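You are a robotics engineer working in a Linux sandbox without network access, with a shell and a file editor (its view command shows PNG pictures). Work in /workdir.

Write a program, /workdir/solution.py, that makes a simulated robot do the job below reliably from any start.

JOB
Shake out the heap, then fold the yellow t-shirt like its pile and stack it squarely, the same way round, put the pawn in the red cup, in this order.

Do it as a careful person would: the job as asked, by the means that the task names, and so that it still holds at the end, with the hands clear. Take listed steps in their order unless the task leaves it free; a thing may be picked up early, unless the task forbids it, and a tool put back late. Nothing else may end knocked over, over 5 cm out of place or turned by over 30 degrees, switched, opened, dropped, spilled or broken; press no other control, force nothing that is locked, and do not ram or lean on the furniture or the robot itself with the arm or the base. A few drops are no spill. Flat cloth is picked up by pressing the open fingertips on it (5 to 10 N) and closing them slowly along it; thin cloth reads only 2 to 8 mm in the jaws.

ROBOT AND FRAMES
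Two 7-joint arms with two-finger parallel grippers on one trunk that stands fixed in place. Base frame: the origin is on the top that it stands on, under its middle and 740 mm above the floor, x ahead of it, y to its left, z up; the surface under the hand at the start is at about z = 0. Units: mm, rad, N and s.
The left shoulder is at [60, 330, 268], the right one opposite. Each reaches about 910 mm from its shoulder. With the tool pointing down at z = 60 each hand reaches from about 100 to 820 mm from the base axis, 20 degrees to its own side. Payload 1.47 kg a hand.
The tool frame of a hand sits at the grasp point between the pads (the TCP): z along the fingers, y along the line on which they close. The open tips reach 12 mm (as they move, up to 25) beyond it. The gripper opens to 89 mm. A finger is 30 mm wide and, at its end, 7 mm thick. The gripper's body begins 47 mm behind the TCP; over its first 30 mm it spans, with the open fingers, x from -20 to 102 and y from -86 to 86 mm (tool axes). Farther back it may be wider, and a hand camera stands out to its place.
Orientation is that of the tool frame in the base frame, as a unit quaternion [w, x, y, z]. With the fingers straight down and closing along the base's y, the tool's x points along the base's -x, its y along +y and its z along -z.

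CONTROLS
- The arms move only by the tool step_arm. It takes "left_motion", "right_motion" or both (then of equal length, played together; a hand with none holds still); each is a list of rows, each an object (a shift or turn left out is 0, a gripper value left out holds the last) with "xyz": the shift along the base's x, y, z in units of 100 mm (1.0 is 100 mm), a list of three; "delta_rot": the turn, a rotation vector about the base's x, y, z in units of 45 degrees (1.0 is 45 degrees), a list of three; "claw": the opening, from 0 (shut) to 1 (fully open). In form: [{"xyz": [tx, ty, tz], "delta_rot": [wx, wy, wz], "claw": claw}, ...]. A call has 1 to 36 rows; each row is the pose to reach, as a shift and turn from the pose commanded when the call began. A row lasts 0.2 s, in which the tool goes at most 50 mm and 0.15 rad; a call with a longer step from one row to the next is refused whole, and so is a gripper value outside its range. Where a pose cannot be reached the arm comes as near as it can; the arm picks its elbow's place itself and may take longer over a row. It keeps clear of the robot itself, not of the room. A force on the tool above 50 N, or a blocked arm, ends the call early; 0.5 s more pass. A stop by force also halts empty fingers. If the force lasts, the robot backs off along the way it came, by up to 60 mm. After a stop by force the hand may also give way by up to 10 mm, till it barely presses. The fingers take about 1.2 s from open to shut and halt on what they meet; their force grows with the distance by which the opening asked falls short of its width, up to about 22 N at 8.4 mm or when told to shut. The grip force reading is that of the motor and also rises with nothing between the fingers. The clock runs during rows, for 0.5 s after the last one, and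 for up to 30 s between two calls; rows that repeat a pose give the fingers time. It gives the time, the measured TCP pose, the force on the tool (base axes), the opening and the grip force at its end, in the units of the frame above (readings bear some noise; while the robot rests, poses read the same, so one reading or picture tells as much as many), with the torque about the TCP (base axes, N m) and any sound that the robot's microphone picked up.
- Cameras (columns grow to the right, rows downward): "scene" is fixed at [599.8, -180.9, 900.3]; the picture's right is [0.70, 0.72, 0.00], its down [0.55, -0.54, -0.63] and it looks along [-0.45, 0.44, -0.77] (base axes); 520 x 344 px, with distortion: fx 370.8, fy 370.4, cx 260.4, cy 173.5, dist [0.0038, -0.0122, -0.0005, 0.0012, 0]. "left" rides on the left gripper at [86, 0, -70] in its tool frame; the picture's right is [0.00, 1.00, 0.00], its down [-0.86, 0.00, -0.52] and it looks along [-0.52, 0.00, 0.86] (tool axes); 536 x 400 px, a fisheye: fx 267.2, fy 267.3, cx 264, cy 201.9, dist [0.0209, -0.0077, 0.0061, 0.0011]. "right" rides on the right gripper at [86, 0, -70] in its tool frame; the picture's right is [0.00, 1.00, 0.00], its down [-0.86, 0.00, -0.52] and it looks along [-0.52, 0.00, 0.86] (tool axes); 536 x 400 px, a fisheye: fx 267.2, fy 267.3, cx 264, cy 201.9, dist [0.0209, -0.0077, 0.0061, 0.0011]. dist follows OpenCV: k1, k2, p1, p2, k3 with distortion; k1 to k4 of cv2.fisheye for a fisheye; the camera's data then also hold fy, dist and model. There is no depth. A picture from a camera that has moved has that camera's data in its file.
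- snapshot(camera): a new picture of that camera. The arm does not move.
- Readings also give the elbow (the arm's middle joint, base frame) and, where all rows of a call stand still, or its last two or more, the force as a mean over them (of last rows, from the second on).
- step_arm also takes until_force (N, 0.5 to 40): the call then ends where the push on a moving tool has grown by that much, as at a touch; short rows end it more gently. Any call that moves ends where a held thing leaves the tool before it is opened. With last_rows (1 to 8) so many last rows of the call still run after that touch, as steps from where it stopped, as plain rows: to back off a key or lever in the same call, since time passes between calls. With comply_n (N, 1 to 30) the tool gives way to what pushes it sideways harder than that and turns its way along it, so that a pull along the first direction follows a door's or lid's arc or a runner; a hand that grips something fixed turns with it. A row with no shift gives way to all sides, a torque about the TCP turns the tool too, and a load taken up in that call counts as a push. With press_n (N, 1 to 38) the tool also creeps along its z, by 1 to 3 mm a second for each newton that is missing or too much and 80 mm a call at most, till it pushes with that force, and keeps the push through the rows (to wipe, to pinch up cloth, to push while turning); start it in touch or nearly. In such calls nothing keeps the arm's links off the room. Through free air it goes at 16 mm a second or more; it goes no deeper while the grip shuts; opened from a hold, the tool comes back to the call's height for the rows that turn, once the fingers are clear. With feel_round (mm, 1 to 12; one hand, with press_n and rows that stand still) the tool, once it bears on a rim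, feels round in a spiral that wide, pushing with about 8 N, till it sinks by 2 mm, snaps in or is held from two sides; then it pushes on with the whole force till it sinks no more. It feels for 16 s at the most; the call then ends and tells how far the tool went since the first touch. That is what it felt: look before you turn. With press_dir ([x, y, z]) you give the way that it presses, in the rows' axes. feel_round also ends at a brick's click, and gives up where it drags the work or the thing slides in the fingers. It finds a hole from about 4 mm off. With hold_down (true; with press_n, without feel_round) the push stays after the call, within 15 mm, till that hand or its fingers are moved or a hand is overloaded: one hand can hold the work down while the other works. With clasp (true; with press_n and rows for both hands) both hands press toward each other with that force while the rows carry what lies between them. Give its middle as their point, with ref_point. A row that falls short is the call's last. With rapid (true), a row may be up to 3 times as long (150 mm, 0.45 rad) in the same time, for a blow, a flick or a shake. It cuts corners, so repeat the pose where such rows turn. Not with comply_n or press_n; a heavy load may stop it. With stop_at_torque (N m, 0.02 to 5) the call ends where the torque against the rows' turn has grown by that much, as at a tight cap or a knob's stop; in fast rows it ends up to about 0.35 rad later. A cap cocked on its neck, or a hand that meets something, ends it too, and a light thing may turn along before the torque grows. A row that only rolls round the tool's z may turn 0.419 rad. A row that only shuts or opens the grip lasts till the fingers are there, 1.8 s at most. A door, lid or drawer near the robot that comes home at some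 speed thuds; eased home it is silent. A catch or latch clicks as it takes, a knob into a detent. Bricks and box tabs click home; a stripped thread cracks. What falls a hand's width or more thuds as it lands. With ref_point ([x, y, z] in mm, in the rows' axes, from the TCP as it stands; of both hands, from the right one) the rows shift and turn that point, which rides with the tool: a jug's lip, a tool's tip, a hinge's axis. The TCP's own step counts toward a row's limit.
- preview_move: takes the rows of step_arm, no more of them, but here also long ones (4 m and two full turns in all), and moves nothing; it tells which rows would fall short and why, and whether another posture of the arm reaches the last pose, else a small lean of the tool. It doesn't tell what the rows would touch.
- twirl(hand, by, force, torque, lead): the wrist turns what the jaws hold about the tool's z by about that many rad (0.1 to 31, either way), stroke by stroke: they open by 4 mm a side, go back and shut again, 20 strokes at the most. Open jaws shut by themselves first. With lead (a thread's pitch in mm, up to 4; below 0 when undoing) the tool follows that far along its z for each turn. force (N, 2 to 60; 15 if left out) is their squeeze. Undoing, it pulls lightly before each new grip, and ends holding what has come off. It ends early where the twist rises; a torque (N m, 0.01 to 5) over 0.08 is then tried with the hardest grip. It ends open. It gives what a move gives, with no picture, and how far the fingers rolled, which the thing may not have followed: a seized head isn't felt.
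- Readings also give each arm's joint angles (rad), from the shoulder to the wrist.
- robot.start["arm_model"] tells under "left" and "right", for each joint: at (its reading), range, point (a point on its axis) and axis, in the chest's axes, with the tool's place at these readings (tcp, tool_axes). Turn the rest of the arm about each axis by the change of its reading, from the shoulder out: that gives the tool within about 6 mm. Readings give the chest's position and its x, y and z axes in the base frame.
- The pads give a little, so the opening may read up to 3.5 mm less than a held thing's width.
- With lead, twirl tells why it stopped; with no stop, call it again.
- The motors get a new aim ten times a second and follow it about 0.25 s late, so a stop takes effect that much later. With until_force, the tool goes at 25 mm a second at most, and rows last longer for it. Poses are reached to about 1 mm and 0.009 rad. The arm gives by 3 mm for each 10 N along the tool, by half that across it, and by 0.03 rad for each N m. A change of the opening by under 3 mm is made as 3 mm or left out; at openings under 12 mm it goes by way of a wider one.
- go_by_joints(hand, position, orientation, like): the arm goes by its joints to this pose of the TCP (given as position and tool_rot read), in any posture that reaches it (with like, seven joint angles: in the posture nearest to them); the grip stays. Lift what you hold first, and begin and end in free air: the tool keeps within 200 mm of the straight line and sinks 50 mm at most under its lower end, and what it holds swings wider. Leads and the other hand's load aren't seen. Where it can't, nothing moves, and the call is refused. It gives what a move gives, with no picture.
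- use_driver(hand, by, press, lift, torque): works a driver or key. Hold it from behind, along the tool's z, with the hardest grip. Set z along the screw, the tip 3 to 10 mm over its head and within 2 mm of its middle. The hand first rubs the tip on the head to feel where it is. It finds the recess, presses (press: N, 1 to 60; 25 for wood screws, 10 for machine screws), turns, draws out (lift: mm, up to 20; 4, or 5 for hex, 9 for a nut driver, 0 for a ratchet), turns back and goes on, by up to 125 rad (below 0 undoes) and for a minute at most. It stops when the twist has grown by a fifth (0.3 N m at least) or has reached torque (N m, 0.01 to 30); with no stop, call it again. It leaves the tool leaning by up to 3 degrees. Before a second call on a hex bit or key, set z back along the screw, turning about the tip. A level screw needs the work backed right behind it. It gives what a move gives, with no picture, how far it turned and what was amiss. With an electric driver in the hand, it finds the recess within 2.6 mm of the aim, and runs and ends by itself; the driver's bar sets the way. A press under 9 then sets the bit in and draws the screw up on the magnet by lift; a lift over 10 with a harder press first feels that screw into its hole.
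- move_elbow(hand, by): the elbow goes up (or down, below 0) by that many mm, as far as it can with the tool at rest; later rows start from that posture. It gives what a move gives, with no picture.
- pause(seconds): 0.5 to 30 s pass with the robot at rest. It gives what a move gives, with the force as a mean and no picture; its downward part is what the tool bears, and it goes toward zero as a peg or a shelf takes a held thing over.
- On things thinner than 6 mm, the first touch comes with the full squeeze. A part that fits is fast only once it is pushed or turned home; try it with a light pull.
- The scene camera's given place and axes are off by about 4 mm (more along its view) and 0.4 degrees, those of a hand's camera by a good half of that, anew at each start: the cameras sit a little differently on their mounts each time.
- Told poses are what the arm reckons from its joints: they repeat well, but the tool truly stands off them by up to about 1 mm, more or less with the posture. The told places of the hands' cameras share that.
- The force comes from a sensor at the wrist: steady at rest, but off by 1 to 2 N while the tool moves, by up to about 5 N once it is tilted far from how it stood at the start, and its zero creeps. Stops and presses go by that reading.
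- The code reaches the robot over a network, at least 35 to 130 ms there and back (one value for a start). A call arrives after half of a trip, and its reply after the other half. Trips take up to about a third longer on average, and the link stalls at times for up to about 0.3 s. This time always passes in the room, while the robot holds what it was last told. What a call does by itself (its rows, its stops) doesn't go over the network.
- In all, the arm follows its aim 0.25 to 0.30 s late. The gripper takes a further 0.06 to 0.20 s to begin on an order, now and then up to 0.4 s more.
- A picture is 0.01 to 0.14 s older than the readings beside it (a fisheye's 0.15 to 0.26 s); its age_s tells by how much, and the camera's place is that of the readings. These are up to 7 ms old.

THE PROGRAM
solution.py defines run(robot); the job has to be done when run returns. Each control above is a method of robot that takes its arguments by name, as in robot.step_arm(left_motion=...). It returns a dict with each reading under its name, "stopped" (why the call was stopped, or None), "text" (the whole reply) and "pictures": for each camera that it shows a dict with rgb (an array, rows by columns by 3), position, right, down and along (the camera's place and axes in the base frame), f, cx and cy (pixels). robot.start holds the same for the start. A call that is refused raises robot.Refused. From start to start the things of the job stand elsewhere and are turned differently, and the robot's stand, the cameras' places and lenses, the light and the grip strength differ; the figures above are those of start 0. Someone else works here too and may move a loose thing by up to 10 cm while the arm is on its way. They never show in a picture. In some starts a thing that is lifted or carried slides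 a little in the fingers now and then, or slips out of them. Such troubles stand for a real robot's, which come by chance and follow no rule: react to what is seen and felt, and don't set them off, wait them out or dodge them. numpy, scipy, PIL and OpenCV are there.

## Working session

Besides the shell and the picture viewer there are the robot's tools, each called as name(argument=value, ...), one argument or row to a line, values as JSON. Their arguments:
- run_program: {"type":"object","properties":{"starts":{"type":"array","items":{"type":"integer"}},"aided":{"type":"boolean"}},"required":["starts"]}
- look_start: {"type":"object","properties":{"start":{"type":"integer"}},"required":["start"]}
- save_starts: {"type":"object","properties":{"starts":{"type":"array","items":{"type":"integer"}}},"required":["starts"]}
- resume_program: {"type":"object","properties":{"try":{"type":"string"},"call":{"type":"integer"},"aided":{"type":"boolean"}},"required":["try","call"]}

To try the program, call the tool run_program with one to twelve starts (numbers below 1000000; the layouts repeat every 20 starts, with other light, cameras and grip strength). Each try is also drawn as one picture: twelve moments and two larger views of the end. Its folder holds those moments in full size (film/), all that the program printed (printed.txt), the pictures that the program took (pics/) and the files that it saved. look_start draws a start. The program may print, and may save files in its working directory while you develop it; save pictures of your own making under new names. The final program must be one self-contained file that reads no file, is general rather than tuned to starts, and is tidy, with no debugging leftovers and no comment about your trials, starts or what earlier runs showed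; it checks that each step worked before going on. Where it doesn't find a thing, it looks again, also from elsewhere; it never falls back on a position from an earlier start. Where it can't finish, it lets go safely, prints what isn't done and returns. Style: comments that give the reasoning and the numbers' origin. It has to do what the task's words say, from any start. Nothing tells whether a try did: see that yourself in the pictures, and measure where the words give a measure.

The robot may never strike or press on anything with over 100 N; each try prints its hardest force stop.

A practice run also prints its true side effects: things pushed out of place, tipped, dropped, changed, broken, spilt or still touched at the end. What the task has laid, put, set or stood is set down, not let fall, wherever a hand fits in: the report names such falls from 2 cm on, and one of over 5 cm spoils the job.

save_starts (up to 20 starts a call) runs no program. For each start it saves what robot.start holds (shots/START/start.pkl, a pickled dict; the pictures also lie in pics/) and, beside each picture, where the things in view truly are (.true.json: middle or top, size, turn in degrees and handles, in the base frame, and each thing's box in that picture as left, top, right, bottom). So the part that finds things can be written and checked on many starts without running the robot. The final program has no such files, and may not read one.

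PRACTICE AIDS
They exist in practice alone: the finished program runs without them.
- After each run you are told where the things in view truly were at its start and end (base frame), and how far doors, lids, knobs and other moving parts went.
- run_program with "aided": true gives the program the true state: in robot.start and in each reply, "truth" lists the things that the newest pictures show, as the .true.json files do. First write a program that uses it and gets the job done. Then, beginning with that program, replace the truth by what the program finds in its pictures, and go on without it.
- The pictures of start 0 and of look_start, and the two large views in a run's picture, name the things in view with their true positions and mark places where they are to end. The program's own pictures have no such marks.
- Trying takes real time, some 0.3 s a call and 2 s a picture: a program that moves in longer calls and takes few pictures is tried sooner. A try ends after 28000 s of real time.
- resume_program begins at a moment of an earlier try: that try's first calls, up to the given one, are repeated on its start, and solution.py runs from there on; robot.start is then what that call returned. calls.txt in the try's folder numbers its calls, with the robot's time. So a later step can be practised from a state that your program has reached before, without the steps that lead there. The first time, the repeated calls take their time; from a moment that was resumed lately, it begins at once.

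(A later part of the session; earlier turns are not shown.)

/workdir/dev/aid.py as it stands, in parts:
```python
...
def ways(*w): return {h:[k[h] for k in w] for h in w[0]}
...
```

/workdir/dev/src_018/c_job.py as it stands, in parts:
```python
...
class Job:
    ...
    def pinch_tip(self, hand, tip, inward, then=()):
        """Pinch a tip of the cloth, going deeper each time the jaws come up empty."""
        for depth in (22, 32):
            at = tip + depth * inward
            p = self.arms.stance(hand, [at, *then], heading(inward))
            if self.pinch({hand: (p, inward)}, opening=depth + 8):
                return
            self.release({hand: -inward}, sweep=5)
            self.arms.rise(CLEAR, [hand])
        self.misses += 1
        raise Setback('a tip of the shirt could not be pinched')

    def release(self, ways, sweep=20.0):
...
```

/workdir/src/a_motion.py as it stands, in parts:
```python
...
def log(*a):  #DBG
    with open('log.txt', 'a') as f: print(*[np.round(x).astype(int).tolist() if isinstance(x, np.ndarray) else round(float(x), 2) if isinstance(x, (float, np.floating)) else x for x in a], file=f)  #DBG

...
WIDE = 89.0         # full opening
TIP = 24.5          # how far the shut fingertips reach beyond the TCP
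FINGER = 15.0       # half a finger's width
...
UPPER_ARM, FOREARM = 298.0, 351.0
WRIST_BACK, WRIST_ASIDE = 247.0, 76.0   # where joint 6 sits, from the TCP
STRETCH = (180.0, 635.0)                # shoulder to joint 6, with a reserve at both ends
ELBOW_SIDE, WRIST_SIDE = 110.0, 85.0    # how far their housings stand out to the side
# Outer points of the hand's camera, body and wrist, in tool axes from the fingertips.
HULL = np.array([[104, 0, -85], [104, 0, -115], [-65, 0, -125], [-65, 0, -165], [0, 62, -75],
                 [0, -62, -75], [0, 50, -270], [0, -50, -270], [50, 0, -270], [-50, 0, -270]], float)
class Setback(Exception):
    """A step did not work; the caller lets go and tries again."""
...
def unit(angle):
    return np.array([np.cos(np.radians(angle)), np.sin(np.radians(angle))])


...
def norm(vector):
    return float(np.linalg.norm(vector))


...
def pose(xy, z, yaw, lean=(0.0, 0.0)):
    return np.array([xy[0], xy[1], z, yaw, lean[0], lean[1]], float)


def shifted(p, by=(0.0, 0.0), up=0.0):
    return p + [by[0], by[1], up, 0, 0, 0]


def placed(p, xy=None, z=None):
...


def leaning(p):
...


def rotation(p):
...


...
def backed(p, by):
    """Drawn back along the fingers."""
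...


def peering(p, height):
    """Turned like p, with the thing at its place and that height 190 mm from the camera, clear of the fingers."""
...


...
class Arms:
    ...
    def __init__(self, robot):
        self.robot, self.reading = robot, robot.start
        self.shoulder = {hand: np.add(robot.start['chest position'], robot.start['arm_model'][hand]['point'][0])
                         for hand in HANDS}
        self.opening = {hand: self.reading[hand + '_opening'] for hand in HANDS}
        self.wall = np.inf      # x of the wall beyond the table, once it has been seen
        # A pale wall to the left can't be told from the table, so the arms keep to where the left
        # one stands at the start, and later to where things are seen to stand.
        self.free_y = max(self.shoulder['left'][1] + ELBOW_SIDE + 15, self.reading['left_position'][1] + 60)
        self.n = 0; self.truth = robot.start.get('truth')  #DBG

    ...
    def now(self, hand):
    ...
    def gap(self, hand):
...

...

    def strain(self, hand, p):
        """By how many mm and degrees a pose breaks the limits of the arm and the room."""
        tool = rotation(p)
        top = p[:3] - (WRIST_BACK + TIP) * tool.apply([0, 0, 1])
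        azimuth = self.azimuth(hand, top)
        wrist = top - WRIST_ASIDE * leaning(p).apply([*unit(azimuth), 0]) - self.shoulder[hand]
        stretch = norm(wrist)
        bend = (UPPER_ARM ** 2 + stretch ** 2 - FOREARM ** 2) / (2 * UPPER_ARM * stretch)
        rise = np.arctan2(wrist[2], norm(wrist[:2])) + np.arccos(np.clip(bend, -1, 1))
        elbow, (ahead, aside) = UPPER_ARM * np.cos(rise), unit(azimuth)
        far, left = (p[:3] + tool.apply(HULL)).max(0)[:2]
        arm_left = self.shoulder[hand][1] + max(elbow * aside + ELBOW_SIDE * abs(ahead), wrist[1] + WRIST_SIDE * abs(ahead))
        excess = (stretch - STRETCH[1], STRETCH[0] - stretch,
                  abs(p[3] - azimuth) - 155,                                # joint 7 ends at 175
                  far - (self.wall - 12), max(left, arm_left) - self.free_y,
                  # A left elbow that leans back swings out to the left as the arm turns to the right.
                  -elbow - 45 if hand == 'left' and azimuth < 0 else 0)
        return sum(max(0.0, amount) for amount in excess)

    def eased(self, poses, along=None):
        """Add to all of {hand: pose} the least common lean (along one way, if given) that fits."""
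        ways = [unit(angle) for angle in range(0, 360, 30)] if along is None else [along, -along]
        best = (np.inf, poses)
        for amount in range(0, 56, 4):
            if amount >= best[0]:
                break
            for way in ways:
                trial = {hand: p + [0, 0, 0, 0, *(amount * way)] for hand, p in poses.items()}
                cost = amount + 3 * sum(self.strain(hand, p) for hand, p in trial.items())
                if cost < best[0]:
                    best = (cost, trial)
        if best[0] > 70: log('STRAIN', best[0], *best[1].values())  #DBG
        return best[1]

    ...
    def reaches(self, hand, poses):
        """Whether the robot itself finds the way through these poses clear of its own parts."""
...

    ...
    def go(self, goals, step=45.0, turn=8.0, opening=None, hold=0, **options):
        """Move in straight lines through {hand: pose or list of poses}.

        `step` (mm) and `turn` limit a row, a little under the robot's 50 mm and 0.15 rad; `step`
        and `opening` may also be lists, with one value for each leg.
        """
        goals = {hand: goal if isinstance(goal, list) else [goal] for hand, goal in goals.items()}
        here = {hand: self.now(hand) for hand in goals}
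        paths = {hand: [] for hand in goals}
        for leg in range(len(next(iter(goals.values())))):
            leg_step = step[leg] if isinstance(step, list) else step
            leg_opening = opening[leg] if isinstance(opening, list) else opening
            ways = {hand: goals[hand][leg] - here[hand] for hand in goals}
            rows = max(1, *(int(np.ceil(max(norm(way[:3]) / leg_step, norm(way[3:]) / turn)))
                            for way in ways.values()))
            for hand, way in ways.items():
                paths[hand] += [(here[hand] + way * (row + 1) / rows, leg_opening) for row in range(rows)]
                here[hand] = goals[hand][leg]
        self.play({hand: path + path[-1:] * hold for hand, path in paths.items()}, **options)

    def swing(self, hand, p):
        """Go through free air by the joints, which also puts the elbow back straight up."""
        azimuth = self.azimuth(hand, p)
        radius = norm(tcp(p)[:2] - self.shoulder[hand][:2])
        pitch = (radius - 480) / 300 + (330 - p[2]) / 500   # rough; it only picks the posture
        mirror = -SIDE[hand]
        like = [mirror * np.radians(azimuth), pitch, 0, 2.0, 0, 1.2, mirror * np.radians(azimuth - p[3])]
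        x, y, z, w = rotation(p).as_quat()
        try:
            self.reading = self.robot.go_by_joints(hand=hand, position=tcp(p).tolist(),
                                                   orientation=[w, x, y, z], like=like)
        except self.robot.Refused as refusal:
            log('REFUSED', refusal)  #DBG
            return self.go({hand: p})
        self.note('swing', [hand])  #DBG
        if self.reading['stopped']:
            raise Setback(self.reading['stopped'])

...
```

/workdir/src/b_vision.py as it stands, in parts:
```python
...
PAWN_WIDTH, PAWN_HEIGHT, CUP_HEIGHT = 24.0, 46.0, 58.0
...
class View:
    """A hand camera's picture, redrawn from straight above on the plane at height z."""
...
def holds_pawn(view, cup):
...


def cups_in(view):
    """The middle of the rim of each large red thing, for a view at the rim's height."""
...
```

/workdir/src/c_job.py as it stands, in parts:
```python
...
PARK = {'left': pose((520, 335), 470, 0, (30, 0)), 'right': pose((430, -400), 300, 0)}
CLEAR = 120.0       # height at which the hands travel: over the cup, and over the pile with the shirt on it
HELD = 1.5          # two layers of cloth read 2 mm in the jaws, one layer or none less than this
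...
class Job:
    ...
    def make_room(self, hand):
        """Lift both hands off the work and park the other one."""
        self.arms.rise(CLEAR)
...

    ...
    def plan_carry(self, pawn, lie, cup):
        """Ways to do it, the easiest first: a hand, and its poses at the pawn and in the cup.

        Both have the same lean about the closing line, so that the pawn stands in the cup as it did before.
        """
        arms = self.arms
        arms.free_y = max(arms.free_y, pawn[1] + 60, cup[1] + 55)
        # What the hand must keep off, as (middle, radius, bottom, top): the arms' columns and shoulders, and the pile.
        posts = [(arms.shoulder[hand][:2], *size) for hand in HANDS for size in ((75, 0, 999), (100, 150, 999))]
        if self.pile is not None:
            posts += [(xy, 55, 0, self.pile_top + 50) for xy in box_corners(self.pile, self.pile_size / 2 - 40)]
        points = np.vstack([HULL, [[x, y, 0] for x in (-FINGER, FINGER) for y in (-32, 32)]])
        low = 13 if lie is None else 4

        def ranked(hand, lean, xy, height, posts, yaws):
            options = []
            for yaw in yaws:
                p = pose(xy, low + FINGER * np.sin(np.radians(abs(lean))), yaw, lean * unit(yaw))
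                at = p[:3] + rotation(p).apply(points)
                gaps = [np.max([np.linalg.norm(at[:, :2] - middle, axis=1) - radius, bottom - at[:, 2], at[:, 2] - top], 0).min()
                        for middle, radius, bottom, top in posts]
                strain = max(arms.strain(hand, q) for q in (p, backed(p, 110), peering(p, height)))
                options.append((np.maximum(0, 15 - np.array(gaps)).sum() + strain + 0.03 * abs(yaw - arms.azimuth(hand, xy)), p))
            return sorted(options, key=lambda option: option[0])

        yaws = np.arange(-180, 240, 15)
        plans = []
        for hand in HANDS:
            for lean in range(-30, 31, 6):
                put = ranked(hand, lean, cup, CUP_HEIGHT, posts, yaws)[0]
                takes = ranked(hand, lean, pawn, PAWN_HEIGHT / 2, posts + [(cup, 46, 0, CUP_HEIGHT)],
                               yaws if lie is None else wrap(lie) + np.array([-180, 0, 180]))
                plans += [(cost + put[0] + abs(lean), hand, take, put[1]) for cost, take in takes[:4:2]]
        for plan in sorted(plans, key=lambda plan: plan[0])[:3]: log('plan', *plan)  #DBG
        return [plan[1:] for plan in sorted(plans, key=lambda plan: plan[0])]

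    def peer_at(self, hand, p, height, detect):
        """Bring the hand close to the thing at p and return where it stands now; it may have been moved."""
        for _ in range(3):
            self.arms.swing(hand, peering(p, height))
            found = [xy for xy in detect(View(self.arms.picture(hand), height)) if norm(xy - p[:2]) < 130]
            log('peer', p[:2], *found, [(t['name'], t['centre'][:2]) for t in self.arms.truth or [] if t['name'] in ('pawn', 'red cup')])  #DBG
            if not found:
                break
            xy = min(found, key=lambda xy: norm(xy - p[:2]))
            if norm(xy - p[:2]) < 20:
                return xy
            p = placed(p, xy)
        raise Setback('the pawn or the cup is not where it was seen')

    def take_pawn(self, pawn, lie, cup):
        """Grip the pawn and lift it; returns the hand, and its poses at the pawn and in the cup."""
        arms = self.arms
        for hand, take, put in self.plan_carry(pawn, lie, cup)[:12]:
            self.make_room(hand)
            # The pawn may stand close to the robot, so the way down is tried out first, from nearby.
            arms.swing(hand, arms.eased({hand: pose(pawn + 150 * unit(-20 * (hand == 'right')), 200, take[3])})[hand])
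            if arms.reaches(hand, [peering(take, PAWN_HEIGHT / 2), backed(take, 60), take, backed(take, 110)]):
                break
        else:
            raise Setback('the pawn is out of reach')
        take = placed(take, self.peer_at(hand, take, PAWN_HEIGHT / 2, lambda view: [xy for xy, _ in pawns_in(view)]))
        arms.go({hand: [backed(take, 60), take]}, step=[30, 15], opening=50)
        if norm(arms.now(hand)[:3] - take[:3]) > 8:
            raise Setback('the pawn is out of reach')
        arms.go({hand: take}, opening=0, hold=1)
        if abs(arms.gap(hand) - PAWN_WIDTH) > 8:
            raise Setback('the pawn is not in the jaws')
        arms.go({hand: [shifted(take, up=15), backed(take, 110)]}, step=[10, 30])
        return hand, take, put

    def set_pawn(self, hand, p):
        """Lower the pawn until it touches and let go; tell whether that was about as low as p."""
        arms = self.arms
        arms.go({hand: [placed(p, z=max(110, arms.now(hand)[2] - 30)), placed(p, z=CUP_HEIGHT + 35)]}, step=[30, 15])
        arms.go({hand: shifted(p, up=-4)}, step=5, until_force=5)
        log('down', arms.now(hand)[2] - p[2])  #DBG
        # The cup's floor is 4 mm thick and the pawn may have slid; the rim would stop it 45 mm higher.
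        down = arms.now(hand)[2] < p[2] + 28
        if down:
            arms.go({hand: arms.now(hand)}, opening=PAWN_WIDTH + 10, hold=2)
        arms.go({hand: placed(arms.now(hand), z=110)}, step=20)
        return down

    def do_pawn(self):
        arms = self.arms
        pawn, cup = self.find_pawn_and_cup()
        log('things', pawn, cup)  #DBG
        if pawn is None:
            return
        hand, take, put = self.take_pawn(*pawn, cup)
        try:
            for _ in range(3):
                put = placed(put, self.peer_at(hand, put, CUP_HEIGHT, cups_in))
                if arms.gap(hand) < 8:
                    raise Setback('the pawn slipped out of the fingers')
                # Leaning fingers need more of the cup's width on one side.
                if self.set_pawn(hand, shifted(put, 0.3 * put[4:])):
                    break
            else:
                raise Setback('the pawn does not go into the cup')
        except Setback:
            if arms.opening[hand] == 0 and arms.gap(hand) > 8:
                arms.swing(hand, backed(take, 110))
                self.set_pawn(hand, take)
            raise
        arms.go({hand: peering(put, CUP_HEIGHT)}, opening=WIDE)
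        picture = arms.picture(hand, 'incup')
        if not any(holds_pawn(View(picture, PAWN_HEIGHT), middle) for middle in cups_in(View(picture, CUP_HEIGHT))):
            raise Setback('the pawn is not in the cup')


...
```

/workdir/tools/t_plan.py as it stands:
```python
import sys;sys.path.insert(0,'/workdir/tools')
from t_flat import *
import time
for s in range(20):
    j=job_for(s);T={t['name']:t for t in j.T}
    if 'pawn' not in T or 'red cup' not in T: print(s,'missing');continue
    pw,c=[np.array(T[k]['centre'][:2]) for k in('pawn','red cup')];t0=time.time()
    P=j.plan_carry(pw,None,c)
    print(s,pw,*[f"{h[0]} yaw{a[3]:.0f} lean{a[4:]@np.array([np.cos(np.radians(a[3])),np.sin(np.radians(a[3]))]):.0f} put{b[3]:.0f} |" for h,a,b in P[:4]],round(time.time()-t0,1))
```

View /tmp/s.png

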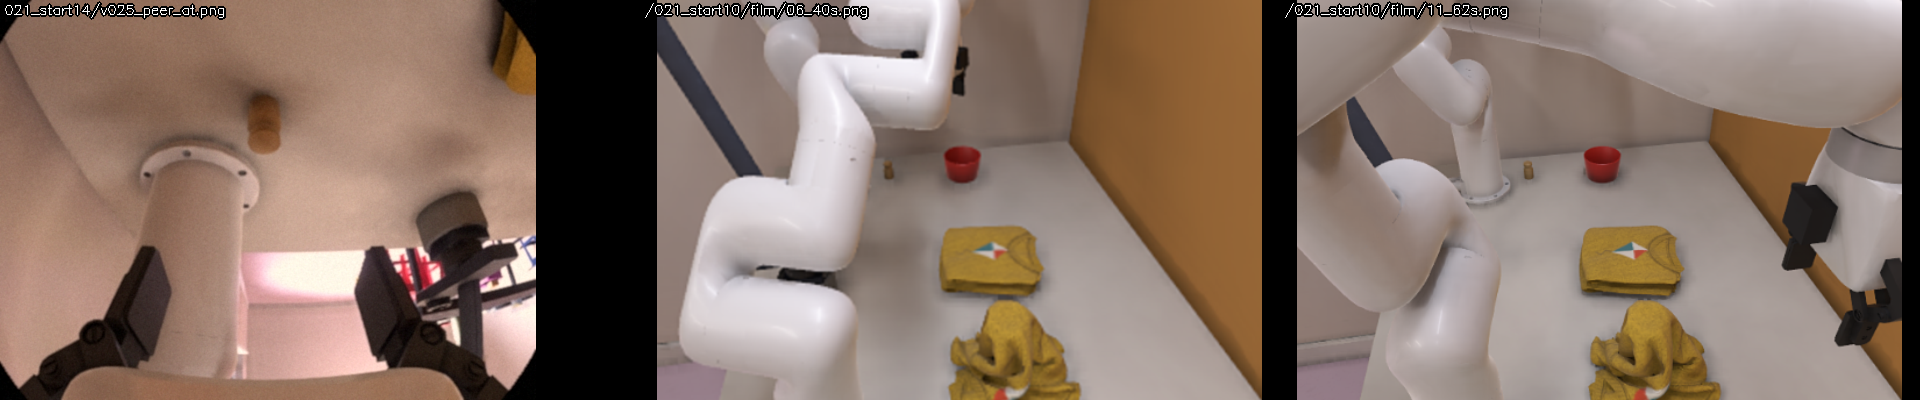

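```bash
cd /workdir && python3 - <<'EOF'
p='src/a_motion.py'; s=open(p).read()
s=s.replace("ELBOW_SIDE, WRIST_SIDE = 110.0, 85.0    # how far their housings stand out to the side","ARM_SIDE = 115.0                        # how far the elbow and the forearm stand out to the side")
s=s.replace("self.shoulder['left'][1] + ELBOW_SIDE + 15","self.shoulder['left'][1] + ARM_SIDE + 10")
a=s.index('    def strain(self'); b=s.index('    def eased(self')
s=s[:a]+'''    def excess(self, hand, p):
        """By how many mm and degrees a pose breaks each limit: two of the room, then those of the arm."""
        tool = rotation(p)
        top = p[:3] - (WRIST_BACK + TIP) * tool.apply([0, 0, 1])
        azimuth = self.azimuth(hand, top)
        wrist = top - WRIST_ASIDE * leaning(p).apply([*unit(azimuth), 0]) - self.shoulder[hand]
        stretch = norm(wrist)
        bend = (UPPER_ARM ** 2 + stretch ** 2 - FOREARM ** 2) / (2 * UPPER_ARM * stretch)
        rise = np.arctan2(wrist[2], norm(wrist[:2])) + np.arccos(np.clip(bend, -1, 1))
        elbow, (ahead, aside) = UPPER_ARM * np.cos(rise), unit(azimuth)
        far, left = (p[:3] + tool.apply(HULL)).max(0)[:2]
        arm_left = self.shoulder[hand][1] + max(elbow * aside, wrist[1]) + ARM_SIDE * abs(ahead)
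        return (far - (self.wall - 12), max(left, arm_left) - self.free_y,
                stretch - STRETCH[1], STRETCH[0] - stretch,
                abs(p[3] - azimuth) - 155,      # joint 7 ends at 175
                # A left elbow that leans back swings out to the left as the arm turns to the right.
                -elbow - 45 if hand == 'left' and azimuth < 0 else 0)

    def strain(self, hand, p):
        return sum(max(0.0, amount) for amount in self.excess(hand, p))

    def check_room(self, hand, p):
        """Refuse a pose that uses up the whole margin to a wall."""
        if max(self.excess(hand, p)[:2]) > max(12, 2 + max(self.excess(hand, self.now(hand))[:2])):
            log('ROOM', hand, p, np.array(self.excess(hand, p)))  #DBG
            raise Setback('a wall is in the way')

'''+s[b:]
s=s.replace('''            for hand, way in ways.items():
                paths[hand] +=''','''            for hand, way in ways.items():
                self.check_room(hand, goals[hand][leg])
                paths[hand] +=''')
s=s.replace('''        azimuth = self.azimuth(hand, p)
        radius =''','''        self.check_room(hand, p)
        azimuth = self.azimuth(hand, p)
        radius =''')
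open(p,'w').write(s)

p='src/c_job.py'; s=open(p).read()
s=s.replace('''        points = np.vstack([HULL, [[x, y, 0] for x in (-FINGER, FINGER) for y in (-32, 32)]])
''','''        points = np.vstack([HULL, [[x, y, z] for x in (-FINGER, FINGER) for y, z in ((-37, 0), (37, 0), (-80, -70), (80, -70))]])
''')
s=s.replace("for size in ((75, 0, 999), (100, 150, 999))]","for size in ((75, 0, 999), (115, 150, 999))]")
s=s.replace('''        def ranked(hand, lean, xy, height, posts, yaws):''','''        def ranked(hand, lean, xy, posts, yaws):''')
s=s.replace('''                strain = max(arms.strain(hand, q) for q in (p, backed(p, 110), peering(p, height)))''','''                strain = max(arms.strain(hand, q) for q in (p, peering(p, CUP_HEIGHT) if xy is cup else backed(p, 100)))''')
s=s.replace("ranked(hand, lean, cup, CUP_HEIGHT, posts, yaws)","ranked(hand, lean, cup, posts, yaws)").replace("ranked(hand, lean, pawn, PAWN_HEIGHT / 2, posts","ranked(hand, lean, pawn, posts")
s=s.replace("for cost, take in takes[:4:2]]","for cost, take in takes[:6:2]]")
a=s.index('    def peer_at'); b=s.index('    def set_pawn')
s=s[:a]+'''    def take_pawn(self, pawn, lie, cup):
        """Grip the pawn and lift it; returns the hand, and its poses at the pawn and in the cup."""
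        arms, last = self.arms, None
        for hand, take, put in self.plan_carry(pawn, lie, cup)[:30]:
            if hand != last:
                self.make_room(hand)
                arms.swing(hand, READY[hand])
            last = hand
            # The pawn may stand close to the robot's own parts, so the way is tried out first.
            way = [np.r_[READY[hand][:3], (READY[hand][3:] + take[3:]) / 2], backed(take, 100), backed(take, 50)]
            if arms.reaches(hand, way + [take]):
                break
        else:
            raise Setback('the pawn is out of reach')
        arms.go({hand: way}, step=[45, 45, 25], opening=60)
        arms.go({hand: take}, step=5, until_force=5)    # gently, for it may have been moved under a finger
        if norm(arms.now(hand)[:3] - take[:3]) > 8:
            raise Setback('the pawn is not where it was seen')
        arms.go({hand: take}, opening=0, hold=1)
        if abs(arms.gap(hand) - PAWN_WIDTH) > 8:
            raise Setback('the pawn is not in the jaws')
        arms.go({hand: [shifted(take, up=10), backed(take, 100)]}, step=[10, 30])
        return hand, take, put

    def peer_at_cup(self, hand, p):
        """Bring the camera close to the cup, which may have been moved; returns the picture and its middle."""
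        for _ in range(3):
            self.arms.go({hand: peering(p, CUP_HEIGHT)})
            picture = self.arms.picture(hand)
            found = [xy for xy in cups_in(View(picture, CUP_HEIGHT)) if norm(xy - p[:2]) < 150]
            log('peer', p[:2], *found, [(t['name'], t['centre'][:2]) for t in self.arms.truth or [] if t['name'] in ('pawn', 'red cup')])  #DBG
            if not found:
                break
            if norm(found[0] - p[:2]) < 25:
                return picture, found[0]
            p = placed(p, found[0])
        raise Setback('the cup is not where it was seen')

'''+s[b:]
s=s.replace("put = placed(put, self.peer_at(hand, put, CUP_HEIGHT, cups_in))","put = placed(put, self.peer_at_cup(hand, put)[1])")
s=s.replace('''                arms.swing(hand, backed(take, 110))
''','')
s=s.replace('''        arms.go({hand: peering(put, CUP_HEIGHT)}, opening=WIDE)
        picture = arms.picture(hand, 'incup')
        if not any(holds_pawn(View(picture, PAWN_HEIGHT), middle) for middle in cups_in(View(picture, CUP_HEIGHT))):
''','''        arms.rise(CLEAR, [hand])
        picture, cup = self.peer_at_cup(hand, put)
        if not holds_pawn(View(picture, PAWN_HEIGHT), cup):
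''')
s=s.replace('''CLEAR = 120.0 ''','''READY = {'left': pose((400, 325), 200, 0), 'right': pose((330, 130), 200, 60)}     # on the way to the pawn
CLEAR = 120.0 ''')
open(p,'w').write(s)
EOF
python3 tools/t_plan.py; sed -n 1,30p tools/t_flat.py
```

```text
0 [217. 608.] l yaw45 lean0 put30 | l yaw15 lean0 put30 | l yaw135 lean0 put30 | l yaw45 lean6 put30 | 0.4
1 [277. 366.] r yaw60 lean6 put60 | r yaw30 lean6 put60 | r yaw105 lean6 put60 | r yaw210 lean-6 put30 | 0.4
2 [201. 314.] r yaw135 lean6 put60 | r yaw210 lean6 put60 | r yaw45 lean-6 put60 | r yaw-60 lean-12 put60 | 0.4
3 [210. 421.] l yaw-15 lean-24 put-30 | l yaw0 lean-18 put-30 | l yaw165 lean24 put120 | r yaw120 lean30 put75 | 0.4
4 [201. 392.] r yaw135 lean12 put75 | r yaw135 lean18 put75 | r yaw135 lean24 put75 | r yaw-45 lean-18 put210 | 0.4
5 [157. 268.] r yaw105 lean12 put60 | r yaw-30 lean-30 put-60 | r yaw-30 lean-18 put135 | r yaw105 lean6 put60 | 0.4
6 [183. 604.] l yaw45 lean0 put30 | l yaw15 lean0 put30 | l yaw135 lean0 put30 | l yaw45 lean6 put30 | 0.5
7 [175. 244.] r yaw105 lean6 put75 | r yaw180 lean6 put75 | r yaw105 lean0 put75 | r yaw15 lean-12 put-60 | 0.5
8 [161. 214.] r yaw90 lean6 put45 | r yaw90 lean12 put45 | r yaw75 lean6 put45 | r yaw75 lean12 put45 | 0.4
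9 [186. 430.] r yaw135 lean24 put75 | r yaw135 lean30 put75 | l yaw165 lean30 put105 | l yaw165 lean24 put120 | 0.5
10 [170. 366.] r yaw150 lean12 put60 | r yaw-15 lean-18 put-60 | r yaw150 lean18 put60 | r yaw150 lean6 put60 | 0.4
11 [194. 232.] r yaw105 lean0 put60 | r yaw15 lean0 put60 | r yaw180 lean0 put60 | r yaw75 lean6 put60 | 0.4
12 [220. 234.] r yaw105 lean0 put60 | r yaw105 lean6 put60 | r yaw105 lean-6 put120 | r yaw120 lean0 put60 | 0.4
13 [186. 369.] r yaw150 lean6 put60 | r yaw150 lean12 put60 | r yaw-30 lean-24 put-30 | r yaw-30 lean-12 put0 | 0.4
14 [154. 262.] r yaw-15 lean-30 put-45 | r yaw105 lean12 put75 | r yaw-45 lean-30 put-45 | r yaw0 lean-30 put-45 | 0.4
15 [294. 263.] r yaw75 lean6 put75 | r yaw105 lean6 put75 | r yaw-75 lean6 put75 | r yaw90 lean12 put75 | 0.5
16 [173. 604.] l yaw45 lean0 put45 | l yaw15 lean0 put45 | l yaw0 lean0 put45 | l yaw45 lean6 put45 | 0.5
17 [184. 282.] r yaw120 lean6 put60 | r yaw210 lean6 put60 | l yaw-15 lean-30 put0 | r yaw120 lean12 put60 | 0.4
18 [196. 256.] r yaw90 lean6 put60 | r yaw105 lean0 put60 | r yaw90 lean12 put60 | r yaw90 lean18 put60 | 0.5
19 [171. 217.] r yaw90 lean0 put75 | r yaw75 lean6 put75 | r yaw15 lean-6 put75 | r yaw0 lean0 put75 | 0.5
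import sys;sys.path.insert(0,'/workdir/tools')
from env import *
globals().update(src('a_motion','b_vision','c_job'))
def job_for(s):
    d=pickle.load(open(f'shots/{s}/start.pkl','rb'))
    class R: start=d
    j=Job(R);T=[t for f in glob.glob(f'shots/{s}/pics/*.true.json') for t in json.load(open(f))['things']]
    t=max([t for t in T if t['name'].startswith('folded y')],key=lambda t:t['centre'][2]);j.pile=Frame(t['centre'],t['yaw']+90);j.pile_size=np.array([170.,190]);j.pile_top=41
    j.arms.wall=725 if s in(0,3,4,6,9,16) else 675;j.T=T
    return j
if __name__=='__main__':
  for fn in sys.argv[1:]:
    s=int(fn.split('start')[1].split('/')[0])%20;j=job_for(s);v=View(load(fn));m=j.cloth_in(v)
    if m is None: print(fn,'none');continue
    w,a=fit_outline(m,FLAT_OUTLINE);b,c=fit_outline(m,HEM_OUTLINE)
    print(fn[5:-4],f'whole {w.angle:.0f} {a.mean():.1f} {a.max():.0f} hem {b.angle:.0f} {c.mean():.1f} {c.max():.0f} area {area(m):.0f} print {area((v.teal|v.red)&m)}')
```

```bash
cd /workdir && cat > src/v3.py <<'EOF'
V=dict(shirt=1,pawn=1,limit=230,cuff=0,hemz=400,pause=2,drag=0,order=0,hemv=60,hemin=7,slv=255,reach=220,z1=18,z2=30,sweep=15,up=8,arcstep=22,tol=14,short=10,toe=0,half=60,depth=40,curl=16,pull=5)
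VARIANTS={1:dict(cuff=-25),2:dict(cuff=25),3:dict(order=1),4:dict(order=1,cuff=-25),5:dict(slv=240,reach=205),6:dict(order=1,toe=20),9:dict(slv=265,reach=230),10:dict(toe=20,cuff=25),18:dict(order=1,slv=245)}
EOF
python3 tools/mk.py src/a_motion.py src/b_vision.py src/v3.py src/c_job.py
```

```text
(no output)
```

run_program(
  starts=[0,1,2,3,4,5,6,9,10,14,18,19],
  aided=true,
)

```text
start 0: the program ran to its end; ended at 264 s after 133 calls; force stops 0; side effects: none; picture: runs/022_start0/film.png
truly, at the start (base frame, mm): yellow t-shirt middle [369.0, 13.0, 35.0], its own corners (two of the hem, then the upper outer ends) [[468.0, 31.0, 2.0], [381.0, 50.0, 2.0], [291.0, 76.0, 6.0], [407.0, -79.0, 1.0]], the middle of its top edge [273.0, -24.0, 8.0], 22% lying open; pawn middle [217.0, 608.0, 23.0], turned -74.0 degrees; red cup middle [342.0, 625.0, 29.0], turned -106.0 degrees; folded yellow t-shirt middle [399.0, 292.0, 30.0], turned -66.0 degrees; folded yellow t-shirt middle [396.0, 287.0, 10.0], turned -69.0 degrees
truly, at the end (base frame, mm): yellow t-shirt middle [577.0, -43.0, 16.0], its own corners (two of the hem, then the upper outer ends) [[678.0, -58.0, 21.0], [646.0, 23.0, 8.0], [557.0, -42.0, 14.0], [575.0, -43.0, 30.0]], the middle of its top edge [687.0, -25.0, 2.0], 23% lying open; pawn middle [342.0, 626.0, 27.0], turned -88.0 degrees; red cup middle [342.0, 625.0, 29.0], turned -106.0 degrees; folded green shorts middle [296.0, -337.0, 23.0], turned -89.0 degrees; reel holder middle [310.0, -500.0, 22.0], turned 0.0 degrees; black cord reel middle [402.0, -580.0, 21.0], turned -90.0 degrees; folded green shorts middle [283.0, -347.0, 7.0], turned -91.0 degrees; folded yellow t-shirt middle [399.0,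 292.0, 30.0], turned -66.0 degrees; red cord reel middle [341.0, -580.0, 21.0], turned -90.0 degrees; folded yellow t-shirt middle [396.0, 287.0, 10.0], turned -69.0 degrees; orange cord reel middle [279.0, -580.0, 21.0], turned -90.0 degrees; green shorts middle [574.0, -591.0, 22.0], its own corners (two of the hem, then the upper outer ends) [[551.0, -647.0, 2.0], [557.0, -539.0, 1.0], [580.0, -544.0, 15.0], [602.0, -552.0, 1.0]], the middle of its top edge [559.0, -505.0, 24.0], 28% lying open; white cord reel middle [217.0, -580.0, 21.0], turned -90.0 degrees

start 1: the program ran to its end; ended at 301 s after 151 calls; force stops 0; side effects: none; picture: runs/022_start1/film.png
truly, at the start (base frame, mm): yellow t-shirt middle [319.0, -237.0, 35.0], its own corners (two of the hem, then the upper outer ends) [[418.0, -219.0, 2.0], [331.0, -200.0, 2.0], [241.0, -174.0, 6.0], [357.0, -329.0, 1.0]], the middle of its top edge [223.0, -274.0, 8.0], 22% lying open; pawn middle [277.0, 366.0, 23.0], turned -62.0 degrees; red cup middle [367.0, 284.0, 29.0], turned -105.0 degrees; folded yellow t-shirt middle [211.0, 98.0, 30.0], turned -102.0 degrees; folded yellow t-shirt middle [202.0, 92.0, 10.0], turned -104.0 degrees
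truly, at the end (base frame, mm): yellow t-shirt middle [525.0, -187.0, 11.0], its own corners (two of the hem, then the upper outer ends) [[508.0, -347.0, 4.0], [418.0, -360.0, 2.0], [559.0, -279.0, 21.0], [462.0, -50.0, 3.0]], the middle of its top edge [572.0, -56.0, 31.0], 51% lying open; pawn middle [369.0, 287.0, 27.0], turned -61.0 degrees; red cup middle [367.0, 284.0, 29.0], turned -105.0 degrees; folded yellow t-shirt middle [211.0, 98.0, 30.0], turned -102.0 degrees; folded yellow t-shirt middle [202.0, 92.0, 10.0], turned -104.0 degrees

start 2: the program ran to its end; ended at 211 s after 108 calls; force stops 0; side effects: none; picture: runs/022_start2/film.png
truly, at the start (base frame, mm): yellow t-shirt middle [321.0, -243.0, 35.0], its own corners (two of the hem, then the upper outer ends) [[222.0, -261.0, 2.0], [309.0, -280.0, 2.0], [399.0, -306.0, 6.0], [283.0, -151.0, 1.0]], the middle of its top edge [417.0, -206.0, 8.0], 23% lying open; pawn middle [201.0, 314.0, 23.0], turned -117.0 degrees; red cup middle [409.0, 218.0, 29.0], turned -91.0 degrees; folded yellow t-shirt middle [230.0, 102.0, 30.0], turned -100.0 degrees; folded yellow t-shirt middle [222.0, 96.0, 10.0], turned -103.0 degrees
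truly, at the end (base frame, mm): yellow t-shirt middle [531.0, -175.0, 17.0], its own corners (two of the hem, then the upper outer ends) [[627.0, -179.0, 13.0], [609.0, -144.0, 12.0], [516.0, -171.0, 13.0], [499.0, -154.0, 22.0]], the middle of its top edge [636.0, -162.0, 2.0], 23% lying open; pawn middle [406.0, 222.0, 27.0], turned 168.0 degrees; red cup middle [409.0, 218.0, 29.0], turned -91.0 degrees; folded yellow t-shirt middle [230.0, 102.0, 30.0], turned -100.0 degrees; folded yellow t-shirt middle [222.0, 96.0, 10.0], turned -103.0 degrees

start 3: the program ran to its end; ended at 272 s after 133 calls; force stops 0; side effects: none; picture: runs/022_start3/film.png
truly, at the start (base frame, mm): yellow t-shirt middle [369.0, -187.0, 35.0], its own corners (two of the hem, then the upper outer ends) [[468.0, -169.0, 2.0], [381.0, -150.0, 2.0], [291.0, -124.0, 6.0], [407.0, -279.0, 1.0]], the middle of its top edge [273.0, -224.0, 8.0], 22% lying open; pawn middle [210.0, 421.0, 23.0], turned -114.0 degrees; red cup middle [336.0, 450.0, 29.0], turned -84.0 degrees; folded yellow t-shirt middle [402.0, 108.0, 30.0], turned -81.0 degrees; folded yellow t-shirt middle [397.0, 104.0, 10.0], turned -84.0 degrees
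truly, at the end (base frame, mm): yellow t-shirt middle [509.0, -179.0, 6.0], its own corners (two of the hem, then the upper outer ends) [[319.0, -309.0, 8.0], [323.0, -50.0, 3.0], [587.0, -49.0, 1.0], [598.0, -316.0, 1.0]], the middle of its top edge [687.0, -175.0, 3.0], 86% lying open; pawn middle [328.0, 454.0, 27.0], turned -129.0 degrees; red cup middle [336.0, 450.0, 29.0], turned -84.0 degrees; folded green shorts middle [296.0, -537.0, 23.0], turned -89.0 degrees; folded yellow t-shirt middle [402.0, 108.0, 30.0], turned -81.0 degrees; folded green shorts middle [283.0, -547.0, 7.0], turned -91.0 degrees; folded yellow t-shirt middle [397.0, 104.0, 10.0], turned -84.0 degrees

start 4: the program ran to its end; ended at 212 s after 103 calls; force stops 0; side effects: none; picture: runs/022_start4/film.png
truly, at the start (base frame, mm): yellow t-shirt middle [371.0, -193.0, 35.0], its own corners (two of the hem, then the upper outer ends) [[272.0, -211.0, 2.0], [359.0, -230.0, 2.0], [449.0, -256.0, 6.0], [333.0, -101.0, 1.0]], the middle of its top edge [467.0, -156.0, 8.0], 23% lying open; pawn middle [201.0, 392.0, 23.0], turned -56.0 degrees; red cup middle [322.0, 367.0, 29.0], turned -107.0 degrees; folded yellow t-shirt middle [428.0, 140.0, 30.0], turned -105.0 degrees; folded yellow t-shirt middle [418.0, 134.0, 10.0], turned -108.0 degrees
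truly, at the end (base frame, mm): yellow t-shirt middle [571.0, -162.0, 16.0], its own corners (two of the hem, then the upper outer ends) [[664.0, -161.0, 4.0], [647.0, -127.0, 13.0], [556.0, -200.0, 16.0], [570.0, -176.0, 19.0]], the middle of its top edge [677.0, -176.0, 2.0], 24% lying open; pawn middle [323.0, 373.0, 27.0], turned -115.0 degrees; red cup middle [322.0, 367.0, 29.0], turned -107.0 degrees; folded yellow t-shirt middle [428.0, 140.0, 30.0], turned -105.0 degrees; folded yellow t-shirt middle [418.0, 134.0, 10.0], turned -108.0 degrees

start 5: the program ran to its end; ended at 203 s after 104 calls; force stops 2, the hardest at 62 N; side effects: none; picture: runs/022_start5/film.png
truly, at the start (base frame, mm): yellow t-shirt middle [319.0, -237.0, 35.0], its own corners (two of the hem, then the upper outer ends) [[418.0, -219.0, 2.0], [331.0, -200.0, 2.0], [241.0, -174.0, 6.0], [357.0, -329.0, 1.0]], the middle of its top edge [223.0, -274.0, 8.0], 22% lying open; pawn middle [157.0, 268.0, 23.0], turned -67.0 degrees; red cup middle [321.0, 273.0, 29.0], turned -110.0 degrees; folded yellow t-shirt middle [274.0, 69.0, 30.0], turned -75.0 degrees; folded yellow t-shirt middle [270.0, 64.0, 10.0], turned -78.0 degrees
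truly, at the end (base frame, mm): yellow t-shirt middle [499.0, -200.0, 9.0], its own corners (two of the hem, then the upper outer ends) [[396.0, -334.0, 2.0], [560.0, -428.0, 19.0], [402.0, -192.0, 16.0], [392.0, -34.0, 7.0]], the middle of its top edge [573.0, -37.0, 21.0], 57% lying open; pawn middle [317.0, 284.0, 27.0], turned -97.0 degrees; red cup middle [322.0, 273.0, 29.0], turned -110.0 degrees; folded yellow t-shirt middle [274.0, 69.0, 30.0], turned -75.0 degrees; folded yellow t-shirt middle [270.0, 64.0, 10.0], turned -78.0 degrees

start 6: the program ran to its end; ended at 274 s after 133 calls; force stops 0; side effects: none; picture: runs/022_start6/film.png
truly, at the start (base frame, mm): yellow t-shirt middle [371.0, 7.0, 35.0], its own corners (two of the hem, then the upper outer ends) [[272.0, -11.0, 2.0], [359.0, -30.0, 2.0], [449.0, -56.0, 6.0], [333.0, 99.0, 1.0]], the middle of its top edge [467.0, 44.0, 8.0], 23% lying open; pawn middle [183.0, 604.0, 23.0], turned -109.0 degrees; red cup middle [457.0, 555.0, 29.0], turned -122.0 degrees; folded yellow t-shirt middle [391.0, 278.0, 30.0], turned -68.0 degrees; folded yellow t-shirt middle [387.0, 273.0, 10.0], turned -71.0 degrees
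truly, at the end (base frame, mm): yellow t-shirt middle [417.0, -82.0, 11.0], its own corners (two of the hem, then the upper outer ends) [[560.0, 58.0, 9.0], [553.0, -209.0, 10.0], [428.0, -240.0, 1.0], [377.0, 99.0, 1.0]], the middle of its top edge [389.0, -113.0, 2.0], 59% lying open; pawn middle [456.0, 554.0, 27.0], turned -123.0 degrees; red cup middle [457.0, 555.0, 29.0], turned -122.0 degrees; folded yellow t-shirt middle [391.0, 278.0, 30.0], turned -68.0 degrees; folded yellow t-shirt middle [387.0, 273.0, 10.0], turned -71.0 degrees; folded green shorts middle [296.0, -337.0, 23.0], turned -89.0 degrees; reel holder middle [310.0, -500.0, 22.0], turned 0.0 degrees; black cord reel middle [402.0, -580.0, 21.0], turned -90.0 degrees; folded green shorts middle [283.0, -347.0, 7.0], turned -91.0 degrees; red cord reel middle [341.0, -580.0, 21.0], turned -90.0 degrees; orange cord reel middle [279.0, -580.0, 21.0], turned -90.0 degrees; green shorts middle [574.0, -591.0, 22.0], its own corners (two of the hem, then the upper outer ends) [[551.0, -647.0, 2.0], [557.0, -539.0, 1.0], [580.0, -544.0, 15.0], [602.0, -552.0, 1.0]], the middle of its top edge [559.0, -505.0, 24.0], 28% lying open; white cord reel middle [217.0, -580.0, 21.0], turned -90.0 degrees

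start 9: the program ran to its end; ended at 312 s after 149 calls; force stops 0; side effects: none; picture: runs/022_start9/film.png
truly, at the start (base frame, mm): yellow t-shirt middle [371.0, -193.0, 35.0], its own corners (two of the hem, then the upper outer ends) [[272.0, -211.0, 2.0], [359.0, -230.0, 2.0], [449.0, -256.0, 6.0], [333.0, -101.0, 1.0]], the middle of its top edge [467.0, -156.0, 8.0], 23% lying open; pawn middle [186.0, 430.0, 23.0], turned -53.0 degrees; red cup middle [319.0, 421.0, 29.0], turned -99.0 degrees; folded yellow t-shirt middle [308.0, 105.0, 30.0], turned -103.0 degrees; folded yellow t-shirt middle [298.0, 99.0, 10.0], turned -106.0 degrees
truly, at the end (base frame, mm): yellow t-shirt middle [555.0, -145.0, 19.0], its own corners (two of the hem, then the upper outer ends) [[633.0, -145.0, 25.0], [639.0, -113.0, 9.0], [539.0, -175.0, 10.0], [533.0, -138.0, 23.0]], the middle of its top edge [661.0, -184.0, 2.0], 20% lying open; pawn middle [321.0, 432.0, 27.0], turned -114.0 degrees; red cup middle [319.0, 421.0, 29.0], turned -99.0 degrees; folded yellow t-shirt middle [305.0, 120.0, 30.0], turned -98.0 degrees; folded yellow t-shirt middle [297.0, 114.0, 10.0], turned -101.0 degrees

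start 10: the program ran to its end; ended at 254 s after 128 calls; force stops 0; side effects: none; picture: runs/022_start10/film.png
truly, at the start (base frame, mm): yellow t-shirt middle [319.0, -237.0, 35.0], its own corners (two of the hem, then the upper outer ends) [[418.0, -219.0, 2.0], [331.0, -200.0, 2.0], [241.0, -174.0, 6.0], [357.0, -329.0, 1.0]], the middle of its top edge [223.0, -274.0, 8.0], 22% lying open; pawn middle [170.0, 366.0, 23.0], turned -97.0 degrees; red cup middle [354.0, 343.0, 29.0], turned -96.0 degrees; folded yellow t-shirt middle [350.0, 10.0, 30.0], turned -99.0 degrees; folded yellow t-shirt middle [342.0, 4.0, 10.0], turned -101.0 degrees
truly, at the end (base frame, mm): yellow t-shirt middle [518.0, -255.0, 17.0], its own corners (two of the hem, then the upper outer ends) [[612.0, -270.0, 25.0], [572.0, -181.0, 2.0], [515.0, -251.0, 13.0], [509.0, -246.0, 22.0]], the middle of its top edge [623.0, -240.0, 2.0], 23% lying open; pawn middle [351.0, 350.0, 27.0], turned -141.0 degrees; red cup middle [354.0, 343.0, 29.0], turned -96.0 degrees; folded yellow t-shirt middle [350.0, 10.0, 30.0], turned -99.0 degrees; folded yellow t-shirt middle [342.0, 4.0, 10.0], turned -101.0 degrees

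start 14: the program ran to its end; ended at 257 s after 131 calls; force stops 2, the hardest at 50 N; side effects: none; picture: runs/022_start14/film.png
truly, at the start (base frame, mm): yellow t-shirt middle [321.0, -243.0, 35.0], its own corners (two of the hem, then the upper outer ends) [[222.0, -261.0, 2.0], [309.0, -280.0, 2.0], [399.0, -306.0, 6.0], [283.0, -151.0, 1.0]], the middle of its top edge [417.0, -206.0, 8.0], 23% lying open; pawn middle [154.0, 262.0, 23.0], turned -61.0 degrees; red cup middle [336.0, 358.0, 29.0], turned -69.0 degrees; folded yellow t-shirt middle [321.0, 35.0, 30.0], turned -70.0 degrees; folded yellow t-shirt middle [317.0, 31.0, 10.0], turned -73.0 degrees
truly, at the end (base frame, mm): yellow t-shirt middle [528.0, -271.0, 17.0], its own corners (two of the hem, then the upper outer ends) [[608.0, -280.0, 25.0], [613.0, -253.0, 14.0], [519.0, -247.0, 16.0], [506.0, -245.0, 18.0]], the middle of its top edge [633.0, -260.0, 2.0], 23% lying open; pawn middle [330.0, 367.0, 27.0], turned -41.0 degrees; red cup middle [337.0, 358.0, 29.0], turned -68.0 degrees; folded yellow t-shirt middle [321.0, 35.0, 30.0], turned -70.0 degrees; folded yellow t-shirt middle [317.0, 31.0, 10.0], turned -73.0 degrees

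start 18: the program ran to its end; ended at 282 s after 139 calls; force stops 0; side effects: none; picture: runs/022_start18/film.png
truly, at the start (base frame, mm): yellow t-shirt middle [321.0, -243.0, 35.0], its own corners (two of the hem, then the upper outer ends) [[222.0, -261.0, 2.0], [309.0, -280.0, 2.0], [399.0, -306.0, 6.0], [283.0, -151.0, 1.0]], the middle of its top edge [417.0, -206.0, 8.0], 23% lying open; pawn middle [196.0, 256.0, 23.0], turned -109.0 degrees; red cup middle [388.0, 244.0, 29.0], turned -120.0 degrees; folded yellow t-shirt middle [192.0, 108.0, 30.0], turned -94.0 degrees; folded yellow t-shirt middle [186.0, 102.0, 10.0], turned -97.0 degrees
truly, at the end (base frame, mm): yellow t-shirt middle [503.0, -153.0, 6.0], its own corners (two of the hem, then the upper outer ends) [[348.0, -320.0, 4.0], [328.0, -35.0, 13.0], [565.0, 72.0, 18.0], [572.0, -355.0, 3.0]], the middle of its top edge [493.0, -145.0, 6.0], 68% lying open; pawn middle [387.0, 249.0, 27.0], turned -138.0 degrees; red cup middle [388.0, 244.0, 29.0], turned -120.0 degrees; folded yellow t-shirt middle [192.0, 108.0, 30.0], turned -94.0 degrees; folded yellow t-shirt middle [186.0, 102.0, 10.0], turned -97.0 degrees

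start 19: the program ran to its end; ended at 347 s after 173 calls; force stops 2, the hardest at 58 N; side effects: none; picture: runs/022_start19/film.png
truly, at the start (base frame, mm): yellow t-shirt middle [321.0, -243.0, 35.0], its own corners (two of the hem, then the upper outer ends) [[222.0, -261.0, 2.0], [309.0, -280.0, 2.0], [399.0, -306.0, 6.0], [283.0, -151.0, 1.0]], the middle of its top edge [417.0, -206.0, 8.0], 23% lying open; pawn middle [171.0, 217.0, 23.0], turned -120.0 degrees; red cup middle [288.0, 240.0, 29.0], turned -97.0 degrees; folded yellow t-shirt middle [330.0, -2.0, 30.0], turned -109.0 degrees; folded yellow t-shirt middle [318.0, -8.0, 10.0], turned -112.0 degrees
truly, at the end (base frame, mm): yellow t-shirt middle [527.0, -290.0, 17.0], its own corners (two of the hem, then the upper outer ends) [[625.0, -322.0, 18.0], [624.0, -254.0, 27.0], [516.0, -266.0, 12.0], [510.0, -262.0, 16.0]], the middle of its top edge [629.0, -272.0, 2.0], 23% lying open; pawn middle [286.0, 239.0, 27.0], turned -134.0 degrees; red cup middle [288.0, 240.0, 29.0], turned -97.0 degrees; folded yellow t-shirt middle [330.0, -2.0, 30.0], turned -109.0 degrees; folded yellow t-shirt middle [318.0, -8.0, 10.0], turned -112.0 degrees
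```

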